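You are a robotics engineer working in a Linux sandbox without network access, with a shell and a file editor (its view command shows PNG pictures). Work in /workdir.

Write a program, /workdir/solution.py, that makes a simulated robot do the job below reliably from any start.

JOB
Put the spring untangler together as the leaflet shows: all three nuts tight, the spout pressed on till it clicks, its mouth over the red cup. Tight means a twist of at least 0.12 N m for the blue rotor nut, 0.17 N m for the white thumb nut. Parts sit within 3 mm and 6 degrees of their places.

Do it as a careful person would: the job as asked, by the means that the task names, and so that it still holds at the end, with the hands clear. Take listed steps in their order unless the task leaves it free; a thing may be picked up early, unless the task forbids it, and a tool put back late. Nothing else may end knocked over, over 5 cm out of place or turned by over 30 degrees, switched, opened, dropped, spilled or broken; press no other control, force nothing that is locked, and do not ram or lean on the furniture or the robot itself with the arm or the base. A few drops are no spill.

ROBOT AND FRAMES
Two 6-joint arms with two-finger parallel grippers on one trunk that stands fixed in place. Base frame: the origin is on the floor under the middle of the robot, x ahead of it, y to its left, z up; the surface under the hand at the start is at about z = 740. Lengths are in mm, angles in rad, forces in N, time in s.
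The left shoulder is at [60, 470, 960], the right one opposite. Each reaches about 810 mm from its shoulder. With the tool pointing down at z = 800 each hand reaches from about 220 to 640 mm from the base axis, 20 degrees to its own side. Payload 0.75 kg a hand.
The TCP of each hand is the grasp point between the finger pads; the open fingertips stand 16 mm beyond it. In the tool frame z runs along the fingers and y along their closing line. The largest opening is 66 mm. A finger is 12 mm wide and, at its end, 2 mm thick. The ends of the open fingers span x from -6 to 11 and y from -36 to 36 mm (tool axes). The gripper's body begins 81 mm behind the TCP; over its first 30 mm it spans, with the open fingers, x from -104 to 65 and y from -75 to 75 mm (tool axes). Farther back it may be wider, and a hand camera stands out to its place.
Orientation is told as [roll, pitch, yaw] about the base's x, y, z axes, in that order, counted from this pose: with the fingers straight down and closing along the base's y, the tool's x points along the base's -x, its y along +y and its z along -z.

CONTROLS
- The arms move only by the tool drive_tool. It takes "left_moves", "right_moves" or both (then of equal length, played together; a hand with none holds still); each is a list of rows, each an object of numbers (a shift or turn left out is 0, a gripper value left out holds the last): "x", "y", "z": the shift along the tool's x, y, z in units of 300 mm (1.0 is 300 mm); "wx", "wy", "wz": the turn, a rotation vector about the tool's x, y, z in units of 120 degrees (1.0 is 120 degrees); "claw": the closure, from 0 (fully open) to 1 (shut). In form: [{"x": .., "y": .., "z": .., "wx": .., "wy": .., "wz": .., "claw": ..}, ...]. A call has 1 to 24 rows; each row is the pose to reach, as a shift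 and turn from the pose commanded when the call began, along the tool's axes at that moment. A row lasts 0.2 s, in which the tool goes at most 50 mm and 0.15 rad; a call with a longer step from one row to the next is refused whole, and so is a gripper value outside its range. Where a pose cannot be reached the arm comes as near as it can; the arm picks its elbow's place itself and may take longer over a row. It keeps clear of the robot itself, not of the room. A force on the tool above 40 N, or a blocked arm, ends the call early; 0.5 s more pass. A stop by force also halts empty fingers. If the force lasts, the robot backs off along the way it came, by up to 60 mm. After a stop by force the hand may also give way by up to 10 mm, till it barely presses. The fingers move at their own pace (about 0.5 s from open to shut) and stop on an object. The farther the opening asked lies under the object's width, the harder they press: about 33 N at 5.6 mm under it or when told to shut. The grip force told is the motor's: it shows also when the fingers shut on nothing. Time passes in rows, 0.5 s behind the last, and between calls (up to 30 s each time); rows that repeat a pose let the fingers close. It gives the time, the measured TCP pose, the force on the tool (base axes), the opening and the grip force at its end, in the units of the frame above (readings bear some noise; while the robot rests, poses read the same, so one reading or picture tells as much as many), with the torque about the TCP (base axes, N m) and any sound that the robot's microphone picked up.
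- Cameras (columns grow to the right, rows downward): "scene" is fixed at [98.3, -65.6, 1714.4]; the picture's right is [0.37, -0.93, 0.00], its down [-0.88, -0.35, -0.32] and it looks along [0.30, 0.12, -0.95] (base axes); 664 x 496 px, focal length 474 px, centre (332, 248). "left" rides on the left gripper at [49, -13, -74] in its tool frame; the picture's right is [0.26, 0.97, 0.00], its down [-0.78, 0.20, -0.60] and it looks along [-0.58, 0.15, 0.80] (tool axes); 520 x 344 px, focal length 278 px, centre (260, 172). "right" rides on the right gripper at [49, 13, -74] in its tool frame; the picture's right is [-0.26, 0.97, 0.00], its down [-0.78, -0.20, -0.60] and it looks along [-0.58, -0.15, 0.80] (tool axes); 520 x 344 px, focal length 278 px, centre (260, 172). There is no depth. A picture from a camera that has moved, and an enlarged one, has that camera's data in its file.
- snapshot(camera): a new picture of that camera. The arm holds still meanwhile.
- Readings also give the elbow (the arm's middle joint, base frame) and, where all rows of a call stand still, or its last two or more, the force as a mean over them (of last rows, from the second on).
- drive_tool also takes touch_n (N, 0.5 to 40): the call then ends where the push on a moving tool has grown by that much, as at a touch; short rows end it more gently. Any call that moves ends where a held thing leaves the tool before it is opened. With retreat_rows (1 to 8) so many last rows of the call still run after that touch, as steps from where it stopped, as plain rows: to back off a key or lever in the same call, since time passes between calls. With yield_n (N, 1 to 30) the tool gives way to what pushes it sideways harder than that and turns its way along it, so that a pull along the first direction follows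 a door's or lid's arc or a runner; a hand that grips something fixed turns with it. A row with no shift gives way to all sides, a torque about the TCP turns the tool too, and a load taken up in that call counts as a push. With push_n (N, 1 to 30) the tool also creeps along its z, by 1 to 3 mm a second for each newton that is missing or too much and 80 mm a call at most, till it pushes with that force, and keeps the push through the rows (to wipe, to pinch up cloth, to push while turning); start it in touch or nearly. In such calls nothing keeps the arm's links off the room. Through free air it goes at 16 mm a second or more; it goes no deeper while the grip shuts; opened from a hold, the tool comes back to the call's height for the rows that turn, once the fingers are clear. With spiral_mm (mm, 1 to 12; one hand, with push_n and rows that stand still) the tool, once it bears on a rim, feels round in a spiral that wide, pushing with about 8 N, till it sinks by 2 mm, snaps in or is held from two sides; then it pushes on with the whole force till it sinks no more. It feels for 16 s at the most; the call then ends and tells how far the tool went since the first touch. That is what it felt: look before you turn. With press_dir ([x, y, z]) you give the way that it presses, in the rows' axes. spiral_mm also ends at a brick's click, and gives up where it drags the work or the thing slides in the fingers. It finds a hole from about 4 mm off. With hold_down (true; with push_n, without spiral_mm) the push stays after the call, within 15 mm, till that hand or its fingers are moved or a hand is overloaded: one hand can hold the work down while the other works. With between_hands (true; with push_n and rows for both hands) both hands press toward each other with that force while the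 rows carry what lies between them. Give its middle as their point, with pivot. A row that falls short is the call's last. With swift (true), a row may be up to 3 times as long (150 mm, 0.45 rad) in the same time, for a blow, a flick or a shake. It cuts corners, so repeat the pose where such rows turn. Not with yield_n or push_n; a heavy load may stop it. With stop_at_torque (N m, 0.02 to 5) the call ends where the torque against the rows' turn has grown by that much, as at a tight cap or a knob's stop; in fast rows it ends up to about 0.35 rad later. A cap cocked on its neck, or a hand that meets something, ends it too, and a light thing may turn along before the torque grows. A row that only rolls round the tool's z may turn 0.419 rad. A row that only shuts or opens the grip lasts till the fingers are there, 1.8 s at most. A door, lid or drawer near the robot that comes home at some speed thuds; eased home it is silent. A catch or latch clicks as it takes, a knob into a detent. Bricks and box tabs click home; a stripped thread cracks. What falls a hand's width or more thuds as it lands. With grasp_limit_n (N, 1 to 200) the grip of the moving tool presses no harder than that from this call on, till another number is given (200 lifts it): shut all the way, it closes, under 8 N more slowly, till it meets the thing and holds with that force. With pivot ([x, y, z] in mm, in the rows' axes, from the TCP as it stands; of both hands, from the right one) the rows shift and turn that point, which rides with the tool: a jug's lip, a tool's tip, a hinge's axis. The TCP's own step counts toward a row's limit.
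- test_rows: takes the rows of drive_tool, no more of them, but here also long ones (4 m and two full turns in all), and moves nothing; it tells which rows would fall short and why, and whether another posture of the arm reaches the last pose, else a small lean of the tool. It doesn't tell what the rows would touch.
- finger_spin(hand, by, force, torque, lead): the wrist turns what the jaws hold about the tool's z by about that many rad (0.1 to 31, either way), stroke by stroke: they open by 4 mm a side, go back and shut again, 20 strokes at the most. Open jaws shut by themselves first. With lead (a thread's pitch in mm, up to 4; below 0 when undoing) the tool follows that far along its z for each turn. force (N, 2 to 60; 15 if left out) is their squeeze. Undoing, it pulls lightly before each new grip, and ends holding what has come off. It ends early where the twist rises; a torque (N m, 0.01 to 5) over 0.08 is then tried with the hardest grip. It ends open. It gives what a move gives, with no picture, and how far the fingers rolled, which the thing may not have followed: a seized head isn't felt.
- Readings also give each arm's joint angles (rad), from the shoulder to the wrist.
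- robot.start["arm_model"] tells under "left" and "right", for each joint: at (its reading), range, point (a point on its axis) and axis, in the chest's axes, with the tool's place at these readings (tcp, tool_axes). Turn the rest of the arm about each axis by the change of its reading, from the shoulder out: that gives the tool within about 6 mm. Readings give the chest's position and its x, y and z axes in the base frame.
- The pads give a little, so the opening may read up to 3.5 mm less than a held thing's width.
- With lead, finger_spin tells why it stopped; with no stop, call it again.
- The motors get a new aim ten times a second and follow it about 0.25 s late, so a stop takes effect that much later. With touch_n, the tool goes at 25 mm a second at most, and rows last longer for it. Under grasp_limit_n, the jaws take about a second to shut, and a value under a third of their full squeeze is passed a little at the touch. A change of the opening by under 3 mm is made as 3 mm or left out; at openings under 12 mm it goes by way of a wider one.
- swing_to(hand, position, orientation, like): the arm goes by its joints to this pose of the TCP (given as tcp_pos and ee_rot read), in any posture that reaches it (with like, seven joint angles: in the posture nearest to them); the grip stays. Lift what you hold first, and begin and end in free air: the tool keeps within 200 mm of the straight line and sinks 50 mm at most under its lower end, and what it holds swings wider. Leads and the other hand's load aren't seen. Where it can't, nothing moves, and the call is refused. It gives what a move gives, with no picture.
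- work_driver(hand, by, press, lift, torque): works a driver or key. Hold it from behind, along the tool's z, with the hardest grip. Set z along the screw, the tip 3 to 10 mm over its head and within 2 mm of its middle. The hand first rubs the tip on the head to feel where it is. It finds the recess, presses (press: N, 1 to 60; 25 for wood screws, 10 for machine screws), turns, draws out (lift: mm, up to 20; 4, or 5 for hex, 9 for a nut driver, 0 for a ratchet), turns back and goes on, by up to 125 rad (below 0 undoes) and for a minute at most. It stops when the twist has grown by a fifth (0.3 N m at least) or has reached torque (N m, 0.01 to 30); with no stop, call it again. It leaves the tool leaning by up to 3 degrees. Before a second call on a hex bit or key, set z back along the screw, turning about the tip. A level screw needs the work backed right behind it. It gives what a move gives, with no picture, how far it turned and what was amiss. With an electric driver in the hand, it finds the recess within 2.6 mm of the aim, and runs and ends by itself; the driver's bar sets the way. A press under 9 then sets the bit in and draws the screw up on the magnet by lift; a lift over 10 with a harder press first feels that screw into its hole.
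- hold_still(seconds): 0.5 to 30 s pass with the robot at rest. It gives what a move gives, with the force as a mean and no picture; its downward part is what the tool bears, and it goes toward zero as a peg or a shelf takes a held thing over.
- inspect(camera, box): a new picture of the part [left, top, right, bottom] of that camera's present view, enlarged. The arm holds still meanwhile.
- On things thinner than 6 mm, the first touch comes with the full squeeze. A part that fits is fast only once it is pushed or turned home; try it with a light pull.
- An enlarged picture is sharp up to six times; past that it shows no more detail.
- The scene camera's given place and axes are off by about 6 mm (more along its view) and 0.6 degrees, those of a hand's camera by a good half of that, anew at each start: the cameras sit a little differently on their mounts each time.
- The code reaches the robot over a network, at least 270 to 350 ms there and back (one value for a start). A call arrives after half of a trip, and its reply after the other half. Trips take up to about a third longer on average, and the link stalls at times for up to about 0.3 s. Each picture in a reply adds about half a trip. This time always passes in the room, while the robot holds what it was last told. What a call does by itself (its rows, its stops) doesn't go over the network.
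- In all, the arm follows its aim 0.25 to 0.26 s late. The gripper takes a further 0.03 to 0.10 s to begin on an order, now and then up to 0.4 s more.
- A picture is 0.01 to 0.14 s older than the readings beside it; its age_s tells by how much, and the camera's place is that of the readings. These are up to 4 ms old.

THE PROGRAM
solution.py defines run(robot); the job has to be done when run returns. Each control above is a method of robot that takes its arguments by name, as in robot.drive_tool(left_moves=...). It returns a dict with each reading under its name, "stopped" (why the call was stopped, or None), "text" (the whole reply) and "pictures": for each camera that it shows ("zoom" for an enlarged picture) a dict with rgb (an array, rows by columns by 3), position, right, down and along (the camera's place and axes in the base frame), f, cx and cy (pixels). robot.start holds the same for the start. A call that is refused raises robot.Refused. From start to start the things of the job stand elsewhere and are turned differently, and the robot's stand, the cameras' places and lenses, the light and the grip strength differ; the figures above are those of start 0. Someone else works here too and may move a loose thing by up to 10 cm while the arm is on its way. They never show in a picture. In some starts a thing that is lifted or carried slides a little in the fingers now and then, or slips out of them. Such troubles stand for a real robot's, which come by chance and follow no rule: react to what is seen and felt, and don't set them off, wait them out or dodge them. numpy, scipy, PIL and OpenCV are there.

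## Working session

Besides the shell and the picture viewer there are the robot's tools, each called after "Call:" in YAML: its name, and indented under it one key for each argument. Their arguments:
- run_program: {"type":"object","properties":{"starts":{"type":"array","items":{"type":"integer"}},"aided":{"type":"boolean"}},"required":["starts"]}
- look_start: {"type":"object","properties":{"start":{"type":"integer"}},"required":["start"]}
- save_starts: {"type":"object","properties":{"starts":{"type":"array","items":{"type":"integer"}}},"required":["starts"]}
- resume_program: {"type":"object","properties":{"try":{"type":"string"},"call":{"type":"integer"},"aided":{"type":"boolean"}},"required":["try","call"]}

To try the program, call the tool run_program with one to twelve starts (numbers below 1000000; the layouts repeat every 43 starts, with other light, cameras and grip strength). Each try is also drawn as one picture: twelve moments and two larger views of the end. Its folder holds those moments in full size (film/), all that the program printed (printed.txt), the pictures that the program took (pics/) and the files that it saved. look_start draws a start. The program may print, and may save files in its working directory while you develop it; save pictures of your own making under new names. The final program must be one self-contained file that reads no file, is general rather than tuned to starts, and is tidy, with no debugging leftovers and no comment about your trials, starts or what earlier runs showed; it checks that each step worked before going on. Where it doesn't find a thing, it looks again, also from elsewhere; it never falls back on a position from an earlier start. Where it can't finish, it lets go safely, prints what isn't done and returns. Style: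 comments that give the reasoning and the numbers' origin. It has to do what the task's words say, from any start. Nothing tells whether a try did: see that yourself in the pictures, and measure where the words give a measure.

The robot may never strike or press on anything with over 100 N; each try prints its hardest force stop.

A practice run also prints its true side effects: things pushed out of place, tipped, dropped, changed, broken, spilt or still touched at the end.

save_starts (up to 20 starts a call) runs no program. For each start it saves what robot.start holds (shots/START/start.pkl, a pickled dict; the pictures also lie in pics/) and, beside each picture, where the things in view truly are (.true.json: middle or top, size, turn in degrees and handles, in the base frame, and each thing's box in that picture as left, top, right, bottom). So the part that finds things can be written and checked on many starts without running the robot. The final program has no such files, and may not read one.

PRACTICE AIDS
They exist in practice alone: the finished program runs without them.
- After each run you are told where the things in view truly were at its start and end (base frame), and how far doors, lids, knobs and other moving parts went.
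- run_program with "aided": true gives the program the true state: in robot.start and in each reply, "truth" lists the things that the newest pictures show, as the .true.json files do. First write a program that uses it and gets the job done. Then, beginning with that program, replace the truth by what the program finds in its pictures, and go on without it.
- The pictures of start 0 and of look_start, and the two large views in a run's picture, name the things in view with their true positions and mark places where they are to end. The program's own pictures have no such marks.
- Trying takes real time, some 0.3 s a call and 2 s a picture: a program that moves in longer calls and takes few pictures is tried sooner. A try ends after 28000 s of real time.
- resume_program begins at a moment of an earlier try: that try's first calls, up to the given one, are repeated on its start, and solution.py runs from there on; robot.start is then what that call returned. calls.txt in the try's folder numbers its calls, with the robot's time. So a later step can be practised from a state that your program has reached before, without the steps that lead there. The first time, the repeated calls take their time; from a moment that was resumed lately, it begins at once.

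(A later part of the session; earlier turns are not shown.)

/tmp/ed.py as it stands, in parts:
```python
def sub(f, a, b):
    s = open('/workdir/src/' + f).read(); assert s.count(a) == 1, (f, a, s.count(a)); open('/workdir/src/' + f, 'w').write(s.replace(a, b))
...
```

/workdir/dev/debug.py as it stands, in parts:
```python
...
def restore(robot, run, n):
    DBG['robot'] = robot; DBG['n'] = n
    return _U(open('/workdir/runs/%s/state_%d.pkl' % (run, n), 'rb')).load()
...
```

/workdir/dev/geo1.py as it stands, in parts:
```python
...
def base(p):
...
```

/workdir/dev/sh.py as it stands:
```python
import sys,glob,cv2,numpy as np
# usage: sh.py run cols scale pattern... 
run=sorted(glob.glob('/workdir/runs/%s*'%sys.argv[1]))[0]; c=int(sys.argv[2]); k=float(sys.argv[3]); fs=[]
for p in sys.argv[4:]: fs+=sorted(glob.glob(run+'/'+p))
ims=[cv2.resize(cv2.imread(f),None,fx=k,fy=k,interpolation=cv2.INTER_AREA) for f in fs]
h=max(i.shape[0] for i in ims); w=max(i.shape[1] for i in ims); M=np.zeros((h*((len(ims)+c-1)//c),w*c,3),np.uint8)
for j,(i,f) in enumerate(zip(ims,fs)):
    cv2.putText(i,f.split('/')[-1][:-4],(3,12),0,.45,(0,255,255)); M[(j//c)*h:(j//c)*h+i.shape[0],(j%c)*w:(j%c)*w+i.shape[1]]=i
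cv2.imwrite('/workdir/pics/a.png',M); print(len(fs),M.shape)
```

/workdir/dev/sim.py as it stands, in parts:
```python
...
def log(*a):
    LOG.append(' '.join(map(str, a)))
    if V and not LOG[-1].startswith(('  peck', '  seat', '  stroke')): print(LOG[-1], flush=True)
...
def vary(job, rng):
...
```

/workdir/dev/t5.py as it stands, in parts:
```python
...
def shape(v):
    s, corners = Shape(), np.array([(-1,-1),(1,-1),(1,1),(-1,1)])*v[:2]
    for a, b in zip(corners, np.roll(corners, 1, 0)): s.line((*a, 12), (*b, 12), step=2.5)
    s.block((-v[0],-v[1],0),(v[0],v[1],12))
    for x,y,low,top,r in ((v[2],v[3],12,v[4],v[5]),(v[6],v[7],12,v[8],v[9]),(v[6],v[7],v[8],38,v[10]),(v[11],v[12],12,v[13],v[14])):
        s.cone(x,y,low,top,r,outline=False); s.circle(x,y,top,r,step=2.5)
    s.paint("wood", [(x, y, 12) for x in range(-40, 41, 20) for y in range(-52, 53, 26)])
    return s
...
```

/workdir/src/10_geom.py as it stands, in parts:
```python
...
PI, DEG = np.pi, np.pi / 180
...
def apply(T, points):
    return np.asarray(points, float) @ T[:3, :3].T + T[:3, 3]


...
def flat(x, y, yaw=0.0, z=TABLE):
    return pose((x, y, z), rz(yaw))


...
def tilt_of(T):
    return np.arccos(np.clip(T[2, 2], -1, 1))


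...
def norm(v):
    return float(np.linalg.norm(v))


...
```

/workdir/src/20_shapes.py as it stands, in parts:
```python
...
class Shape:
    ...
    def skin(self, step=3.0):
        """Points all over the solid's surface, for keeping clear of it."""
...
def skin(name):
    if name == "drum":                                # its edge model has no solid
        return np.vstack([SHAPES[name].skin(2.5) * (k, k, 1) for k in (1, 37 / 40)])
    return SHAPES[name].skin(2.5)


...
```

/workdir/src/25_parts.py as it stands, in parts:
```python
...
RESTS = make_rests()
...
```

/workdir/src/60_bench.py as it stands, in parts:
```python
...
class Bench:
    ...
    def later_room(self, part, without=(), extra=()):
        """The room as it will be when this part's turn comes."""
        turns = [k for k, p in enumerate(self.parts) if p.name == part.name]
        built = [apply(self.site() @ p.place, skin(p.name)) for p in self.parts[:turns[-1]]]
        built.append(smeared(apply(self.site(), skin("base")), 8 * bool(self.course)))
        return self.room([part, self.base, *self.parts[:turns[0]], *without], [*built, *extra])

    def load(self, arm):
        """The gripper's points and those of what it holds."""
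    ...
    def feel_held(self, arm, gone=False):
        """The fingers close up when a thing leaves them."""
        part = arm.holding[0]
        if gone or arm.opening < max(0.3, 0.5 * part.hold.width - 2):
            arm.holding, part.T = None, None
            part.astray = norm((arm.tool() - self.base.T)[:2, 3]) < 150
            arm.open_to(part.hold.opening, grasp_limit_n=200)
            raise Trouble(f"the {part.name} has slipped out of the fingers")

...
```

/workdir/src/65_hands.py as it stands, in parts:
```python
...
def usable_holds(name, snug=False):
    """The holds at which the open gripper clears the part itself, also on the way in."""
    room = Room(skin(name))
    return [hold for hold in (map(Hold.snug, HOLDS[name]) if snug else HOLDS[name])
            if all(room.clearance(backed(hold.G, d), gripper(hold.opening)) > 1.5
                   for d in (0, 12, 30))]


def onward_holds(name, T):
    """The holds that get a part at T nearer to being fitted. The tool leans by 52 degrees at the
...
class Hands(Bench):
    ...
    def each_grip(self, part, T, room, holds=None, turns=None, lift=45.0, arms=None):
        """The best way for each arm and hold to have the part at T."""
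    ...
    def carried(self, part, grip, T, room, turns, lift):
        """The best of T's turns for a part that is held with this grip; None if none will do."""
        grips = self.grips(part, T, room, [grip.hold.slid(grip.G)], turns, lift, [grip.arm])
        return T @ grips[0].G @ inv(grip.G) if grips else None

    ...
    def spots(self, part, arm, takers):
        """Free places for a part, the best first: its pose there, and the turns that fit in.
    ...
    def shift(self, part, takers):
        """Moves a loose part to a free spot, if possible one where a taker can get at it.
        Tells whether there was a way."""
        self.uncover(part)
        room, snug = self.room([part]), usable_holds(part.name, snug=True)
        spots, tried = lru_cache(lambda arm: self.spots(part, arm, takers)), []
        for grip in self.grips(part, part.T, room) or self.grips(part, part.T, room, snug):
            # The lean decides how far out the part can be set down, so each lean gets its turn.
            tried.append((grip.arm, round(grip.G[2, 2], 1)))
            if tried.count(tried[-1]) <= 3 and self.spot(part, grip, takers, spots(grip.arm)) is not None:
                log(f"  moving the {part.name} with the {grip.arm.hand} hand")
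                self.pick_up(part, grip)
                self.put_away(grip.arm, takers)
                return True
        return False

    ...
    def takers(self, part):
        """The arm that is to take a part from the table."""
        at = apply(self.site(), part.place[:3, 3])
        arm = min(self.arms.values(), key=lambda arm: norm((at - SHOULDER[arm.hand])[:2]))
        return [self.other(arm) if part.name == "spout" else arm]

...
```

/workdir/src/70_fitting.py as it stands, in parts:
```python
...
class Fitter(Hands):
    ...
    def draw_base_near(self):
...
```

View /workdir/pics/a.png

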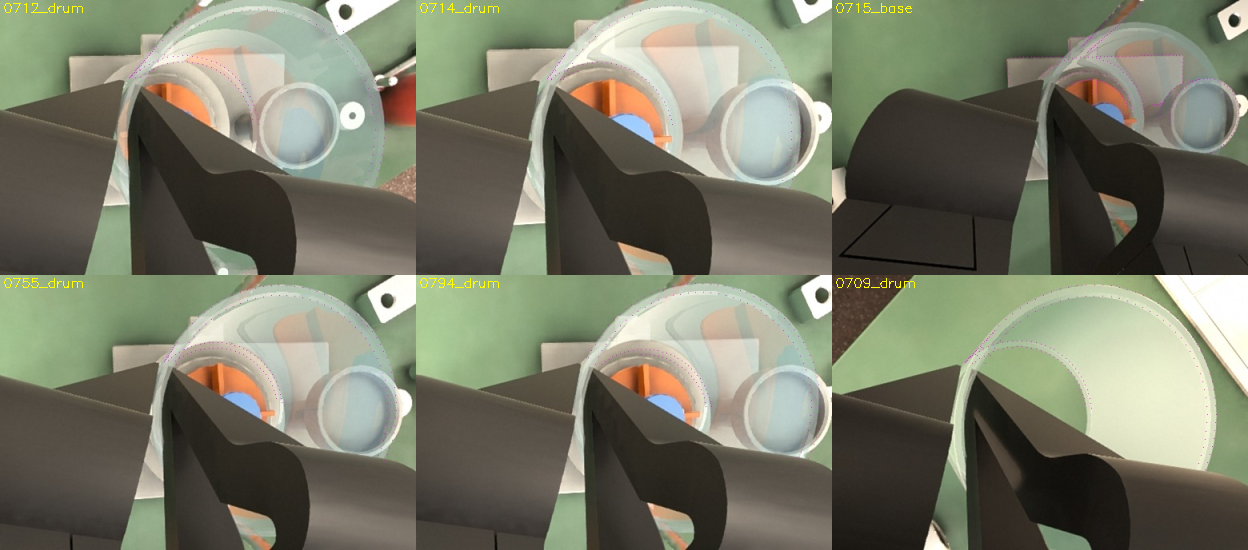

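```bash
cd /workdir && python3 dev/sh.py 037_start110 3 0.8 'fits/0312_*' && python3 - <<'E'
import cv2, numpy as np
a=cv2.imread('/workdir/pics/a.png'); m=cv2.imread('/workdir/runs/037_start110/map.png')[150:, 350:]
a=a[:, :430]
H=max(a.shape[0],m.shape[0]); o=np.zeros((H,a.shape[1]+m.shape[1],3),np.uint8); o[:a.shape[0],:a.shape[1]]=a; o[:m.shape[0],a.shape[1]:]=m
cv2.imwrite('/workdir/pics/b.png',o)
E
for r in runs/032_* runs/037_*; do echo -n "$(basename $r): "; awk '/STEP 5/,/STEP 6/' $r/log.txt | grep -c peck | tr '\n' ' '; echo -n " | "; done; python3 - <<'E'
import json,glob
t=json.load(open(glob.glob('/workdir/shots/110/pics/*scene.true.json')[0]))
t=t if isinstance(t,list) else t.get('things',t)
for x in t: print(x['name'], x.get('centre'), x.get('size'), x.get('yaw'))
E
```

```text
1 (275, 1248, 3)
032_start20: 1  | 032_start21: 0  | 032_start22: 1  | 032_start23: 1  | 032_start24: 1  | 032_start25: 1  | 032_start26: 1  | 032_start27: 1  | 032_start28: 1  | 032_start29: 1  | 032_start30: 0  | 032_start31: 1  | 037_start102: 1  | 037_start110: 1  | 037_start21: 1  | 037_start30: 1  | 037_start49: 1  | 037_start52: 3  | 037_start53: 1  | 037_start63: 1  | 037_start65: 25  | 037_start69: 1  | 037_start72: 1  | 037_start94: 1  | untangler base [499.0, -6.0, 823.0] [184.0, 124.0, 166.0] 118.0
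orange rotor [331.0, 79.0, 748.0] [58.0, 56.0, 16.0] -85.0
clear drum [516.0, 177.0, 775.0] [80.0, 80.0, 70.0] -64.0
black drum lid [373.0, 174.0, 751.0] [86.0, 122.0, 22.0] -91.0
red catch cup [370.0, -241.0, 764.0] [48.0, 48.0, 48.0] 12.0
yellow funnel [553.0, -183.0, 778.0] [56.0, 56.0, 52.0] 22.0
blue rotor nut [328.0, -176.0, 747.0] [24.0, 23.0, 14.0] 44.0
white thumb nut [308.0, 0.0, 747.0] [25.0, 24.0, 15.0] 83.0
white thumb nut [286.0, -276.0, 747.0] [25.0, 24.0, 15.0] -92.0
grey outlet spout [299.0, -106.0, 749.0] [87.0, 22.0, 49.0] 114.0
peg board [496.0, -184.0, 759.0] [98.0, 124.0, 38.0] -92.0
steel lever [330.0, -393.0, 754.0] [14.0, 125.0, 27.0] 180.0
brass thumb nut [463.0, -333.0, 747.0] [27.0, 26.0, 15.0] -90.0
ram bar [400.0, -390.0, 747.0] [140.0, 30.0, 14.0] -90.0
leaflet [753.0, 12.0, 873.0] [420.0, 193.0, 265.0] -88.0
brass thumb nut [463.0, -393.0, 747.0] [27.0, 26.0, 15.0] -90.0
```

View /workdir/pics/b.png

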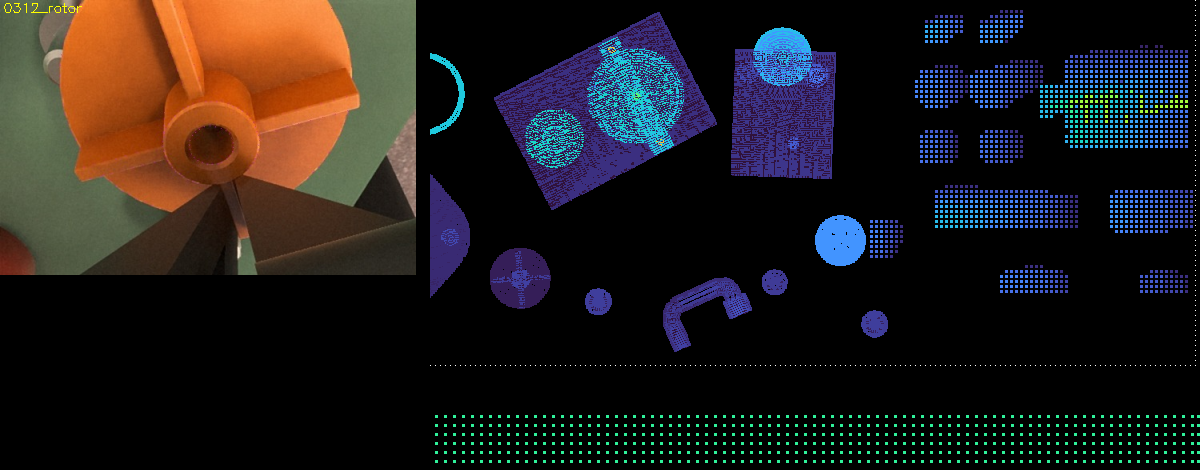

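```bash
cd /workdir && for r in runs/032_* runs/037_*; do echo "$(basename $r | sed s/_start/_/): $(awk '/STEP 5/,/STEP 6/' $r/trace.txt | awk '/peck 0/{exit} {print}' | grep 'fit drum' | tail -3 | sed 's/  */ /g; s/\[ /[/g; s/^\[[0-9]*\] fit drum [a-z]* f[0-9]* //; s/ p[0-9.]* a[0-9.]* n[0-9]*//; s/ \[[0-9. -]*\] [0-9.]*s$//; s/\(\.[0-9]\)[0-9]/\1/g' | tr '\n' '|') $(awk '/STEP 5/,/STEP 6/' $r/log.txt | grep -m1 peck | sed 's/.*peck 0//; s/  */ /g;s/\(\.[0-9]\)[0-9]/\1/g')"; done
```

```text
032_20: e0.6 p0.0 n272 [-0.0 -0.8 -0.7] [-0.1 0.1 0. ]|e0.5 p0.0 n262 [0.0 -1.5 0.4] [-0.6 -0.1 0. ]|e0.6 p0.0 n126 [0.0 -0.1 -0.0] [0.2 -0.0 -0. ]|  [ 0.4 1.6 -1.3 0.3 -0.1 -0.2]
032_21:  
032_22: e0.7 p0.0 n202 [-0.7 -0.9 0.9] [-0.6 -1.4 -0. ]|e0.6 p0.0 n199 [-4.4 0.9 -0.5] [0.3 2.4 0. ]|e0.6 p0.0 n163 [1.1 0.4 0.7] [-0.1 -1.4 0. ]|  [-0.5 -0. 1.3 -0.1 -0.7 -0.1]
032_23: e0.6 p0.2 n262 [-0.7 -0.2 -0.4] [0.1 0.0 -0. ]|e0.6 p0.3 n262 [-0.5 -0.0 0.2] [0.1 0.0 -0. ]|e0.7 p0.1 n127 [-0.2 -0.7 0.8] [-0.7 -0.2 0. ]|  [ 0.3 -0.7 -0.8 -0.4 -0.0 0.2]
032_24: e0.6 p0.0 n238 [-0.7 0.2 -0.5] [0.0 0.1 0. ]|e0.5 p0.3 n237 [-1.0 -0.6 0.0] [-0.3 0.5 -0. ]|e0.7 p0.0 n115 [0.4 -0.2 0.2] [-0.2 -0.8 -0. ]|  [ 1.9 0.1 -1.5 0.3 -0.5 0.4 ]
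032_25: e0.7 p0.0 n232 [0.0 0.2 -0.3] [-0.2 0.1 -0. ]|e0.6 p0.0 n233 [-0.5 -0.0 -0.4] [-0.1 0.4 -0. ]|e0.5 p0.0 n142 [-1.5 -2.2 1.1] [-1.9 1.6 0. ]|  [-1.5 -1.0 0.9 -1.4 0.8 0. ]
032_26: e0.4 p0.4 n300 [-2.6 0.2 -0.8] [0.6 1.7 0. ]|e0.6 p0.6 n290 [-0.2 -0.9 -0.0] [-0.0 0.1 0. ]|e0.7 p0.4 n145 [0.7 0.7 1.0] [0.7 -0.9 -0. ]|  [ 0.2 -0.4 -0.0 -0.1 -0.3 -0.3]
032_27: e0.2 p0.7 n254 [4.6 -9.5 -2.1] [-1.6 -0.9 -0. ]|e0.6 p0.3 n240 [3.0 -1.9 0.7 ] [-1.1 -2.8 0. ]|e0.4 p0.4 n148 [2.5 0.3 1.8 ] [0.2 -2.3 -0. ]|  [ 2.3 0.4 2.0 0.5 -3.7 0.4]
032_28: e0.3 p0.6 n284 [-5.5 -0.9 3.9] [-0.2 6.9 0. ]|e0.6 p0.5 n281 [-0.1 -0.7 0.1] [-0.4 0.2 -0. ]|e0.7 p0.5 n144 [0.2 0.1 0.3] [0.3 -0.3 -0. ]|  [-0.5 -0.7 -0.8 0.3 -0.0 0.1]
032_29: e0.5 p0.0 n205 [-3.2 -1.9 0.8] [-1.8 2.0 0. ]|e0.5 p0.0 n201 [-0.8 0.5 -0.1] [0.3 0.6 -0. ]|e0.5 p0.0 n123 [-0.2 -0.0 0.3] [-0.2 -0.1 -0. ]|  [-1.1 -1.9 0.1 -0.8 0.9 -0.4]
032_30:  
032_31: e0.6 p0.3 n287 [-0.2 -0.7 0.1 ] [-0.2 -0.0 0. ]|e0.5 p0.3 n256 [-0.3 0. -0.0] [0.4 0.1 0. ]|e0.6 p0.3 n136 [-0.2 -1.6 -0.8] [-0.5 0.4 0. ]|  [ 1.4 0.5 -0.1 -0.5 -0.3 0.4]
037_102: e0.7 [-0.5 -0.4 -1.2] [-0.1 0.3 0. ]|e0.6 [-0.0 -0.0 -0.7] [0.0 -0.0 -0. ]|e0.7 [0.7 0.2 0.2] [-0.0 -1.0 0. ]|  [-0.3 0.1 -0.2 0.5 -0.4 -0.1]
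037_110: e0.6 [-0.3 0.2 0.2] [-0.1 -0.1 -0. ]|e0.5 [-0.3 0.5 0.2] [0.2 0.2 -0. ]|e0.7 [-0.5 -0.0 0.4] [-0.2 0.1 -0. ]|  [-0.2 0.4 0.0 0.3 0.5 0.0]
037_21: e0.5 [-0.3 -0.5 -0.6 ] [-0.2 0.0 -0. ]|e0.5 [-0.4 0.0 0.2] [0.1 0.0 0. ]|e0.7 [-0.5 0.2 -0.0] [0.2 0.1 0. ]|  [ 0.2 -0.3 -0.8 0.0 0.1 0.2]
037_30: e0.6 [-1.3 0.1 -0.1 ] [-0.2 0.3 0. ]|e0.6 [-0.9 -0.2 0.1] [-0.0 0.0 -0. ]|e0.6 [0.4 0.1 0.7] [0.0 -0.9 0. ]|  [ 2.0 -0.3 0.3 0.0 -0.7 0.1]
037_49: e0.7 [0.4 -0.1 -1.0] [-0.0 -0.0 -0. ]|e0.6 [0.4 -0.3 -0.1] [-0.0 -0.1 -0. ]|e0.6 [-0.4 -0.6 0.0] [-0.0 0.4 -0. ]|  [-0.8 1.4 0.3 0.7 0.7 -0.7]
037_52: e0.4 [0.5 -0.1 -1.4] [0.1 -0.0 0. ]|e0.5 [-0.4 -0.1 -0.4] [-0.0 0.1 0. ]|e0.5 [1.6 -4.4 0.0] [-2.4 -1.2 0. ]|  [ 3.1 -3.7 -0.8 -1.9 -1.1 0.0]
037_53: e0.6 [0.5 2.0 -0.2] [0.9 -0.8 0. ]|e0.5 [-0.1 0. 0.0] [-0.1 -0.1 0. ]|e0.6 [-0.3 -1.2 -0.5] [-1.0 -0.0 -0. ]|  [ 0.3 -0.9 -0.0 -1.1 0.0 -0.0]
037_63: e0.6 [-1.6 -0.0 -0.1] [-0.0 0.2 0. ]|e0.5 [-1.6 0.5 0.3] [0.1 0.1 -0. ]|e0.6 [3.7 2.1 3.0] [1.3 -4.2 0. ]|  [ 0.5 0.1 0.2 0.6 -3.2 0.7]
037_65: e0.6 [-0.6 -0.2 -0.1 ] [-1.2 -0.4 -0. ]|e0.5 [0.4 1.3 -0.6 ] [-0.7 -0.1 -0. ]|e0.5 [-0.7 0.0 0.1] [-1.9 3.1 0. ]|  [-0.1 3.3 6.0 -0.3 -0.9 -0.5]
037_69: e0.5 [-0.0 -0.5 -0.1] [-0.1 -0.1 0. ]|e0.5 [-0.2 -0.3 -0.2] [0.1 0.1 -0. ]|e0.7 [0.6 0.3 0.3] [0.2 -0.7 0. ]|  [-0.5 -0.5 0.5 0.0 0.0 -0.1]
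037_72: e0.6 [-0.1 1.0 0.5] [0.0 -0.1 -0. ]|e0.5 [-2.8 -0.8 -0.6] [-0.7 2.8 -0. ]|e0.6 [1.8 1.6 0.7] [0.7 -2.6 0. ]|  [ 1.2 -0.9 0.7 0.8 -2.7 -0.6]
037_94: e0.5 [-0.3 -0.7 -0.6] [-0.1 0.1 0. ]|e0.5 [0.0 -0.1 0.1] [0.0 -0.2 0. ]|e0.6 [-0.0 0.5 0.4] [0.4 -0.1 -0. ]|  [ 0.1 -0.8 -0.5 0.1 -0.5 -0.5]
```

```bash
cd /workdir && export OMP_NUM_THREADS=1 OPENBLAS_NUM_THREADS=1 && cat dev/ed.py && sed -n 1,60p dev/resurvey.py && cat > /tmp/t1.py <<'E'
import sys; sys.argv=['x']
exec(open('/workdir/dev/sim.py').read().split("if __name__")[0])
job = restore(None, '037_start94', 871); job.__class__ = Sim
cup = job.parts[6]; print(cup.T[:3,3], tilt_of(cup.T)/DEG)
for at in (None, (282,140)):
    if at: cup.T[:2,3] = at
    room = job.room([cup]); takers = job.takers(cup)
    grips = job.grips(cup, cup.T, room)
    print([(g.arm.hand[0], round(np.degrees(np.arccos(-g.G[2,2]))), round(g.cost,1)) for g in grips])
    for g in grips:
        sp = job.spots(cup, g.arm, takers)
        later = job.later_room(cup); n=m=0
        for T, turns in sp:
            T2 = job.carried(cup, g, T, room, turns, 30)
            if T2 is not None:
                n+=1; m+= any(job.each_grip(cup, T2, later, onward_holds('cup', T2), arms=takers))
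        print(g.arm.hand, round(np.degrees(np.arccos(-g.G[2,2]))), len(sp), n, m)
print([round(np.degrees(np.arccos(-h.G[2,2]))) for h in usable_holds('cup')])
E
timeout 500 python3 /tmp/t1.py
```

```text
def sub(f, a, b):
    s = open('/workdir/src/' + f).read(); assert s.count(a) == 1, (f, a, s.count(a)); open('/workdir/src/' + f, 'w').write(s.replace(a, b))
def between(f, a, b, new):
    s = open('/workdir/src/' + f).read(); assert s.count(a) == 1, (f, a); i = s.index(a); j = s.index(b, i + 1) if b else len(s)
    open('/workdir/src/' + f, 'w').write(s[:i] + new + s[j:])
# resurvey.py run... : repeats the scene camera's survey on recorded pictures
import sys, os, glob, json, re
RUNS = sys.argv[1:]; os.makedirs('/tmp/rs', exist_ok=True); os.chdir('/tmp/rs')
src = ''.join(open('/workdir/src/' + f).read() for f in sorted(os.listdir('/workdir/src')) if f.endswith('.py'))
exec(src + open('/workdir/dev/debug.py').read()); DBG['quiet'] = True
LOOKOUTS.clear(); Job.park = lambda *a: None
for RUN in RUNS:
    d = '/workdir/runs/' + RUN; st = sorted(int(f[6:-4]) for f in os.listdir(d) if f.startswith('state_'))
    if len(st) < 3: continue
    job = restore(None, RUN, st[1]); lens = job.rig.lenses['scene']; pics = []
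    if not hasattr(job.rig, 'usual_greens'): job.rig.usual_greens = {c: green_in(p.rgb) for c, p in job.rig.lenses.items()}
    for f in glob.glob(d + '/pics/*_zoom.json'):
        n = int(os.path.basename(f).split('_')[0]); j = json.load(open(f))
        if st[1] < n <= st[2] and norm(np.array(j['position']) - lens.told[:3, 3]) < 1:
            k = j['f'] / lens.f; size = np.array(cv2.imread(f[:-4] + 'png').shape[1::-1]); lo = lens.centre + .5 - np.array([j['cx'], j['cy']]) / k
            pics.append((np.r_[lo, lo + size / k], j, f[:-4] + 'png'))
    def call(name, camera=None, box=None):
        box = np.array([0, 0, *lens.size]) if box is None else box
        b, j, f = min(pics, key=lambda p: abs(p[0] - box).sum()); z = dict(j, rgb=cv2.imread(f)[..., ::-1].copy())
        return dict(pictures=dict(zoom=z, scene=z))
    job.rig.call = call
    truth = [t for t in json.load(open('/workdir/shots/%s/pics/000_scene.true.json' % RUN.split('start')[1]))['things'] if t['name'] in NAMES]
    for c in ('left', 'right'):
        truth += [t for t in json.load(open('/workdir/shots/%s/pics/000_%s.true.json' % (RUN.split('start')[1], c)))['things'] if t['name'] in NAMES]
    E = job.base.T @ inv(true_pose(next(t for t in truth if NAMES[t['name']] == 'base')))
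    def off(name, T): return min([999] + [norm(apply(E, t['centre']) - middle_of(name, T)) for t in truth if NAMES[t['name']] == name])
    def view(camera, part, T, *a, **k):
        p, f = Job.close_view(job, camera, part, T, *a, **k)
        if f.edges > 0.42: print('FIT', RUN, part.name.replace(' ', '_'), '%.0f %.2f %.2f %.2f %.2f %d %.0f' % (off(part.name, f.T), f.edges, f.paint, f.all_round, spill(p, part.name, f.T, np.zeros((0,3))), f.count, tilt_of(f.T) / DEG))
        return p, f
    job.close_view = view
    def ident(camera, part, guesses):
        G = sorted(guesses, key=lambda g: -g[0]); k = next((i for i, g in enumerate(G) if off(part.name, g[2]) < 12), None)
        if G: print('RANK', RUN, part.name.replace(' ', '_'), k, '%.2f' % (G[k][0] if k is not None else 0), 'top', [('%.2f' % g[0], g[1], middle_of(part.name, g[2])[:2].round().tolist()) for g in G[:1]])
        return Job.identify(job, camera, part, guesses)
    job.identify = ident
    miss = job.search([job.board, *job.parts])
    print('RES', RUN, 'missing', [p.name for p in miss], 'wrong', [(p.name, round(off(p.name, p.T))) for p in job.loose() if off(p.name, p.T) > 9], flush=True)
[ 293.09 -142.57  788.  ] 179.99997464421634
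[('r', 180, np.float64(0.3)), ('r', 160, np.float64(0.5)), ('r', 160, np.float64(1.2)), ('l', 160, np.float64(4.9)), ('l', 160, np.float64(6.8))]
right 180 48 8 0
right 160 48 10 0
right 160 48 11 0
left 160 48 15 11
left 160 48 15 11
[('l', 180, np.float64(0.4)), ('l', 160, np.float64(1.5)), ('l', 160, np.float64(1.8)), ('r', 135, np.float64(7.5)), ('l', 135, np.float64(8.6))]
left 180 48 16 13
left 160 48 16 13
left 160 48 16 13
right 135 48 19 1
left 135 48 26 15
[0, 15, 15, 30, 30, 42, 42, 52, 52, 70, 70, 90, 90, 110, 110, 135, 135, 160, 160, 180]
```

```bash
cd /workdir && cat dev/sim.py | cut -c1-220; ls dev/lay | tr '\n' ' '
```

```text
# sim.py [-v] ids... : kinematic dry run. id = start + 100*variant (variant 0 = the real layout)
import os, sys, json, glob
os.makedirs('/tmp/h', exist_ok=True); os.chdir('/tmp/h')
for f in sorted(glob.glob('/workdir/src/*.py')) + ['/workdir/dev/debug.py']: exec(compile(open(f).read(), f, 'exec'))
V = '-v' in sys.argv; LOG = []
def log(*a):
    LOG.append(' '.join(map(str, a)))
    if V and not LOG[-1].startswith(('  peck', '  seat', '  stroke')): print(LOG[-1], flush=True)
def tr(*a): pass
OK = dict(stopped=None, text='')
def play(self, aims, claw=None, **k):
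    self.aim = aims[-1]; self.q = self.aim + sag(self.aim + sag(self.aim))
    if claw is not None: self.opening = WIDEST * (1 - claw)
    return OK
def follow(self, path, *a, **k): self.q = np.array(path[-1]); self.forget_aim(); return OK
def home_in(self, T, *a, **k):
    q = self.joints(T, self.q)
    if q is None: log('  home_in out of range'); return False
    self.q = q; self.forget_aim(); return True
Arm.play, Arm.follow, Arm.home_in = play, follow, home_in
Arm.dip = lambda s, d: s.home_in(raised(s.tool(), -d))
Rig.snapshot = lambda s, c: None
Clutter.carve = lambda s, p: None
_init = Room.__init__
def init(self, *clouds):
    _init(self, *clouds); P = self.tree.data[1:]; self.low = (P.min(0) if len(P) else np.zeros(3)) - 42
    I = ((P - self.low) / 13).astype(int); g = np.zeros((I.max(0) if len(P) else np.zeros(3, int)) + 5, np.uint8); g[tuple(I.T)] = 1; self.g = ndimage.maximum_filter(g, 5); self.top = np.array(g.shape) - 1
def clearance(self, T, cloud, most=20.0):
    P = apply(T, cloud[:, :3]); r = cloud[:, 3]
    if most <= 20:
        I = np.minimum(np.maximum(((P - self.low) / 13).astype(int), 0), self.top); k = self.g[I[:, 0], I[:, 1], I[:, 2]] > 0; P, r = P[k], r[k]
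        if not len(P): return most
        most = min(most, float((self.tree.query(P[::16], distance_upper_bound=most + 6)[0] - r[::16]).min()))
    return min(float((self.tree.query(P, distance_upper_bound=max(most, -5) + 6)[0] - r).min()), most)
Room.__init__, Room.clearance = init, clearance
_points = Clutter.points
def points(self):
    if 'memo' not in self.__dict__: self.memo = _points(self)
    return self.memo
Clutter.points = points
_inland = Clutter.inland
def inland(self):
    if 'memo2' not in self.__dict__: self.memo2 = _inland(self)
    return self.memo2
Clutter.inland = inland
RNG = np.random.default_rng(0)
class Sim(Job):
    def look_at(s, arm, part, shift): pass
    def look_at_base(s, arm, shift): return True
    def measure_held(s, arm, camera=None): return True
    def seat(s, part, *a, **k): return np.r_[0, 0, max(part.height, 0), 0, 0, 0]
    def close(s, arm, part, hold): arm.opening = hold.width
    def lower(s, arm, T): arm.home_in(T)
    def press_home(s, part, arm): part.tight = True
    def review(s): pass
    def size_up(s, arm, part): s.slide(arm, pose(ASIDE * s.other(arm).tool()[:3, 2]) @ arm.tool())
    def search(s, parts): return parts
    def set_down(s, arm, T): Job.set_down(s, arm, pose((*RNG.normal(size=2) * 1.5, 0)) @ T)
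    def screw(s, part, stop_short=0.0):
        arm = s.take_nut(part); a, b = s.stroke(part, arm); s.back_off(arm); part.height = stop_short
        if abs(a - b) < 1.2: log('  SHORT STROKE', part.name, abs(a - b))
    def drag(s, grip):
        s.reach_for(s.base, grip); x = grip.hold.contact[0]
        B = s.course[-1] @ pose((x, 0, 0)) @ flat(*RNG.normal(size=2) * 3, RNG.normal() * (0.03 + 0.0006 * x), 0) @ pose((-x, 0, 0))
        grip.arm.home_in(pose(apply(B - s.base.T, (x, 0, 0))) @ grip.arm.tool()); s.base.T = B; s.back_off(grip.arm); s.find_base(grip.arm)
        log('  by the', 'dish' if x else 'shaft')
def vary(job, rng):
    parts = [job.base] + job.parts; olds = [p.T for p in parts]
    for p in parts: p.T = None
    for p, T in zip(parts, olds):
        space = np.minimum(job.clutter.space(job.room().tree.data[1:]), job.clutter.depth(job.clutter.levels > 0))
        tree = cKDTree(job.room().tree.data[:, :2]); m = middle_of(p.name, T); free = job.clutter.depth(job.clutter.levels > 0)
        for k in range(3000):
            xy = m[:2] + rng.uniform(-1, 1, 2) * (35 if p is job.base else 60 + k / 20)
            if p is not job.base and (rng.random() < 0.15 or 'nut' in p.name): xy = rng.uniform((220, -230), (620, 300))
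            A = flat(*xy, rng.uniform(-PI, PI)) @ RESTS[p.name][rng.integers(2) * (p.name == 'spout')]
            P = apply(A, skin(p.name)[::3])
            if xy[0] < 620 and free[job.clutter.cells(P)].min() > 4 and tree.query(P[:, :2])[0].min() > 8 and (p.name != 'base' or True):
                inside = [q for q in parts if q.T is not None and norm((middle_of(q.name, q.T) - middle_of(p.name, A))[:2]) < 42]
                if not inside: break
        p.T = A
def one(i):
    del LOG[:]; t0 = time.time(); DBG['robot'] = None
    job = _U(open('/workdir/dev/lay/%d.pkl' % (i % 100), 'rb')).load(); job.__class__ = Sim
    job.__dict__.update(course=[], doubts=set(), mirages=[]); job.rig.clicked = False; [p.__dict__.update(came_from=None, astray=False) for p in job.parts]
    if i >= 100: vary(job, np.random.default_rng(i))
    if V: draw_map(job, '/tmp/h/m0.png')
    done = True
    try:
        for k, (title, step) in enumerate(job.steps()[2:]):
            if V: print(title)
            for attempt in range(3):
                try:
                    if attempt: job.recover(afresh=attempt % 2 == 0)
                    step(); break
                except Trouble as t: log('  TROUBLE', t)
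            else: done = False; break
            if V and k == 0: draw_map(job, '/tmp/h/m1.png')
    except Exception: done = False; log('  TROUBLE', traceback.format_exc()[-700:])
    if V:
        draw_map(job, '/tmp/h/m2.png'); cv2.imwrite('/workdir/pics/a.png', np.hstack([cv2.resize(cv2.imread('/tmp/h/m%d.png' % k)[:, 100:860], None, fx=.6, fy=.6, interpolation=cv2.INTER_AREA) for k in range(3)]))
    moves = [l.split('moving the ')[1].split(' with')[0].replace('white nut', 'wn').replace('blue nut', 'bn') for l in LOG if 'moving the' in l]
    drags = [l.split('by ')[1].replace(' mm with the', '').replace(' hand', '').replace('.', '') for l in LOG if 'drawing' in l or 'by the' in l]
    odd = list(dict.fromkeys(l.strip() for l in LOG if 'TROUBLE' in l or 'SHORT' in l or 'range' in l))
    return done, len(moves), '%d %s %.0fs %s | %s %s' % (i, 'ok' if done else 'FAIL', time.time() - t0, ' '.join(drags), ','.join(moves), ' ; '.join(odd))
if __name__ == '__main__':
    from multiprocessing import Pool
    cv2.setNumThreads(1); [usable_holds(n) for n in HOLDS]
    ids = [j for a in sys.argv[1:] if a[0] != '-' for j in (range(int(a.split('-')[0]), int(a.split('-')[1]) + 1) if '-' in a else [int(a)])]
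    out = []
    for r in (map(one, ids) if len(ids) == 1 else Pool(2).imap(one, ids)):
        out.append(r)
        if '-q' not in sys.argv or 'TROUBLE' in r[2] or 'SHORT' in r[2]: print(r[2], flush=True)
    print('ok', sum(r[0] for r in out), 'of', len(out), 'moves %.1f' % np.mean([r[1] for r in out]))
0.pkl 1.pkl 10.pkl 11.pkl 12.pkl 13.pkl 14.pkl 15.pkl 16.pkl 17.pkl 2.pkl 3.pkl 4.pkl 5.pkl 6.pkl 7.pkl 8.pkl 9.pkl 
```

```bash
cd /workdir && export OMP_NUM_THREADS=1 OPENBLAS_NUM_THREADS=1 && python3 - <<'E'
import sys; sys.path.insert(0,'dev')
from ed import *
sub('65_hands.py', '''        spots, tried = lru_cache(lambda arm: self.spots(part, arm, takers)), []
        for grip in self.grips(part, part.T, room) or self.grips(part, part.T, room, snug):
''', '''        spots, tried = lru_cache(lambda arm: self.spots(part, arm, takers)), []
        grips = self.grips(part, part.T, room) or self.grips(part, part.T, room, snug)
        if part.T[2, 2] < 0.9:                        # it has fallen over, and should be righted
            onward = onward_holds(part.name, part.T)
            grips.sort(key=lambda grip: grip.hold not in onward)
        for grip in grips:
''')
s=open('dev/sim.py').read()
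s=s.replace("    if i >= 100: vary(job, np.random.default_rng(i))\n", """    if i >= 100 and i < 10000: vary(job, np.random.default_rng(i))
    if i >= 10000:
        rng = np.random.default_rng(i); job.draw_base_near(); del LOG[:]
        for p in [job.parts[k] for k in (rng.choice([1, 4]), 6, 8)]:
            p.T = None; tree = cKDTree(job.room().tree.data[:, :2]); k = 1 + (rng.random() < 0.25)
            for _ in range(3000):
                A = flat(*rng.uniform((230, -250), (600, 300)), rng.uniform(-PI, PI)) @ RESTS[p.name][k]
                if tree.query(apply(A, skin(p.name)[::3])[:, :2])[0].min() > 8 and norm((A - job.base.T)[:2, 3]) > 100: break
            p.T = A; log('  fallen', p.name, k, A[:2, 3].round())
""")
s=s.replace("if 'TROUBLE' in l or 'SHORT' in l or 'range' in l))", "if 'TROUBLE' in l or 'SHORT' in l or 'range' in l or 'fallen' in l))")
open('dev/sim.py','w').write(s)
E
cat > /tmp/t2.py <<'E'
import sys; sys.argv=['x']
exec(open('/workdir/dev/sim.py').read().split("if __name__")[0])
job = restore(None, '037_start65', 1604); job.__class__ = Sim
f = job.parts[8]
for at in ((744,-196),(720,-196),(700,-196),(680,-196)):
  n=0
  for yaw in range(0,360,45):
    f.T = flat(*at, yaw*DEG) @ RESTS['funnel'][1]
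    n += bool(job.grips(f, f.T, job.room([f])))
  print(at, n)
E
timeout 200 python3 /tmp/t2.py; time timeout 560 python3 dev/sim.py 10000-10011
```

```text
(744, -196) 1
(720, -196) 1
(700, -196) 2
(680, -196) 6
10000 ok 26s  | bn,bn,bn,bn,wn,cup fallen blue nut 1 [ 446. -125.] ; fallen cup 1 [329. -99.] ; fallen funnel 1 [ 336. -156.]
10001 FAIL 41s  | bn,bn,bn,bn,bn,bn,bn,bn,bn,bn,bn,bn,bn,bn,bn,bn,bn,bn,bn,bn,bn fallen blue nut 1 [353. -43.] ; fallen cup 1 [526. 145.] ; fallen funnel 2 [233. -30.] ; TROUBLE the blue nut doesn't get to a hand that can fit it
10002 FAIL 44s  | wn,wn,wn,wn,wn,wn,wn,wn,wn,wn,wn,wn,wn,wn,wn,wn,wn,wn,wn,wn,wn,wn fallen white nut 1 [553. -59.] ; fallen cup 1 [453. -23.] ; fallen funnel 1 [255. -82.] ; TROUBLE the white nut doesn't get to a hand that can fit it
10003 FAIL 35s  | bn,bn,bn,bn,bn,bn,bn,bn,bn,bn,bn,bn,bn,bn,bn,bn,bn,bn,bn,bn,bn fallen blue nut 1 [ 593. -117.] ; fallen cup 1 [ 450. -112.] ; fallen funnel 1 [545. -42.] ; TROUBLE the blue nut doesn't get to a hand that can fit it
10004 FAIL 51s  | funnel,bn,bn,bn,bn,bn,bn,bn,bn,bn,bn,bn,bn,bn,bn,bn,bn,bn,bn,bn,bn,bn fallen blue nut 1 [312. -52.] ; fallen cup 1 [479.   8.] ; fallen funnel 2 [242.  -6.] ; TROUBLE the blue nut doesn't get to a hand that can fit it
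10005 FAIL 5s  |  fallen blue nut 1 [584. 153.] ; fallen cup 1 [243.  -9.] ; fallen funnel 1 [ 266. -188.] ; TROUBLE no hand can get at the blue nut ; TROUBLE the blue nut is nowhere to be seen
10006 ok 35s  | cup,drum,bn,bn,bn,wn,wn,cup,funnel fallen blue nut 1 [581. 176.] ; fallen cup 2 [537. 153.] ; fallen funnel 1 [476.  73.]
10007 FAIL 53s  | bn,bn,bn,bn,bn,bn,bn,bn,bn,bn,bn,bn,bn,bn,bn,bn,bn,bn,bn,bn,bn fallen blue nut 2 [ 510. -128.] ; fallen cup 1 [604. -34.] ; fallen funnel 1 [217. 106.] ; TROUBLE the blue nut doesn't get to a hand that can fit it
10008 FAIL 71s  | bn,bn,bn,bn,bn,bn,bn,bn,bn,bn,bn,bn,bn,bn,bn,bn,bn,bn,bn,bn,bn,bn fallen blue nut 1 [472. 220.] ; fallen cup 1 [443. -11.] ; fallen funnel 1 [536. 190.] ; TROUBLE the blue nut doesn't get to a hand that can fit it
10009 FAIL 98s  | bn,wn,wn,wn,wn,wn,funnel,funnel,funnel,funnel,funnel,funnel,funnel,funnel,funnel,funnel,funnel,funnel,funnel,funnel,funnel,funnel,funnel,funnel,funnel,funnel,funnel fallen white nut 1 [454. -17.] ; fallen cup 1 [ 388. -140.] ; fallen funnel 2 [ 317. -145.] ; TROUBLE the funnel doesn't get to a hand that can fit it
10010 FAIL 18s  | wn,wn fallen white nut 2 [499. 297.] ; fallen cup 1 [ 266. -195.] ; fallen funnel 1 [243. -40.] ; TROUBLE no hand can get at the white nut ; TROUBLE the white nut is nowhere to be seen
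10011 FAIL 26s  | wn,wn,cup,cup,cup fallen white nut 1 [495. 273.] ; fallen cup 2 [581. -22.] ; fallen funnel 1 [ 252. -168.] ; TROUBLE the right arm has no clear way
ok 2 of 12 moves 14.8
real	4m30.331s
user	8m15.242s
sys	0m5.117s
```

```bash
cd /workdir && ls runs | sed 's/_start.*//' | uniq -c | awk '{printf "%s:%s ", $2, $1}'; echo; grep -H "slipped\|TEST DROP" runs/*/log.txt | sed 's/runs.//; s/.log.txt:/ /; s/ t[0-9]*\]/]/; s/ has slipped out of the fingers/ SLIP/; s/  */ /g' | tr '\n' ';'; echo; grep -l "STEP 13" runs/*/log.txt | wc -l
```

```text
002:1 003:1 004:1 005:1 006:1 007:1 008:1 009:1 010:3 011:2 012:1 013:2 014:1 015:1 016:1 017:1 018:1 019:1 020:1 021:2 022:1 023:1 024:10 025:4 026:1 027:10 028:8 029:8 030:12 031:12 032:12 037:12 
028_start13 [591] the drum SLIP;029_start18 [480] the lid SLIP;030_start13 [213] the lid SLIP;030_start6 [1041] the funnel SLIP;030_start6 [1075] the funnel SLIP;030_start7 [187] the lid SLIP;030_start7 [834] the cup SLIP;031_start12 [866] TEST DROP funnel;031_start12 [868] the funnel SLIP;031_start16 [494] TEST DROP lid;031_start16 [496] the lid SLIP;031_start4 [184] the spout SLIP;031_start4 [824] TEST DROP cup;031_start4 [826] the cup SLIP;031_start4 [1102] TEST DROP funnel;031_start4 [1104] the funnel SLIP;031_start5 [485] TEST DROP white nut;031_start5 [487] the white nut SLIP;031_start5 [827] TEST DROP spout;031_start5 [829] the spout SLIP;031_start8 [306] TEST DROP rotor;031_start8 [308] the rotor SLIP;031_start8 [391] TEST DROP blue nut;031_start8 [393] the blue nut SLIP;031_start8 [582] TEST DROP drum;031_start8 [584] the drum SLIP;031_start8 [701] the lid SLIP;031_start9 [736] TEST DROP cup;031_start9 [738] the cup SLIP;031_start9 [944] TEST DROP spout;031_start9 [946] the spout SLIP;037_start65 [1622] the funnel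 SLIP;
47
```

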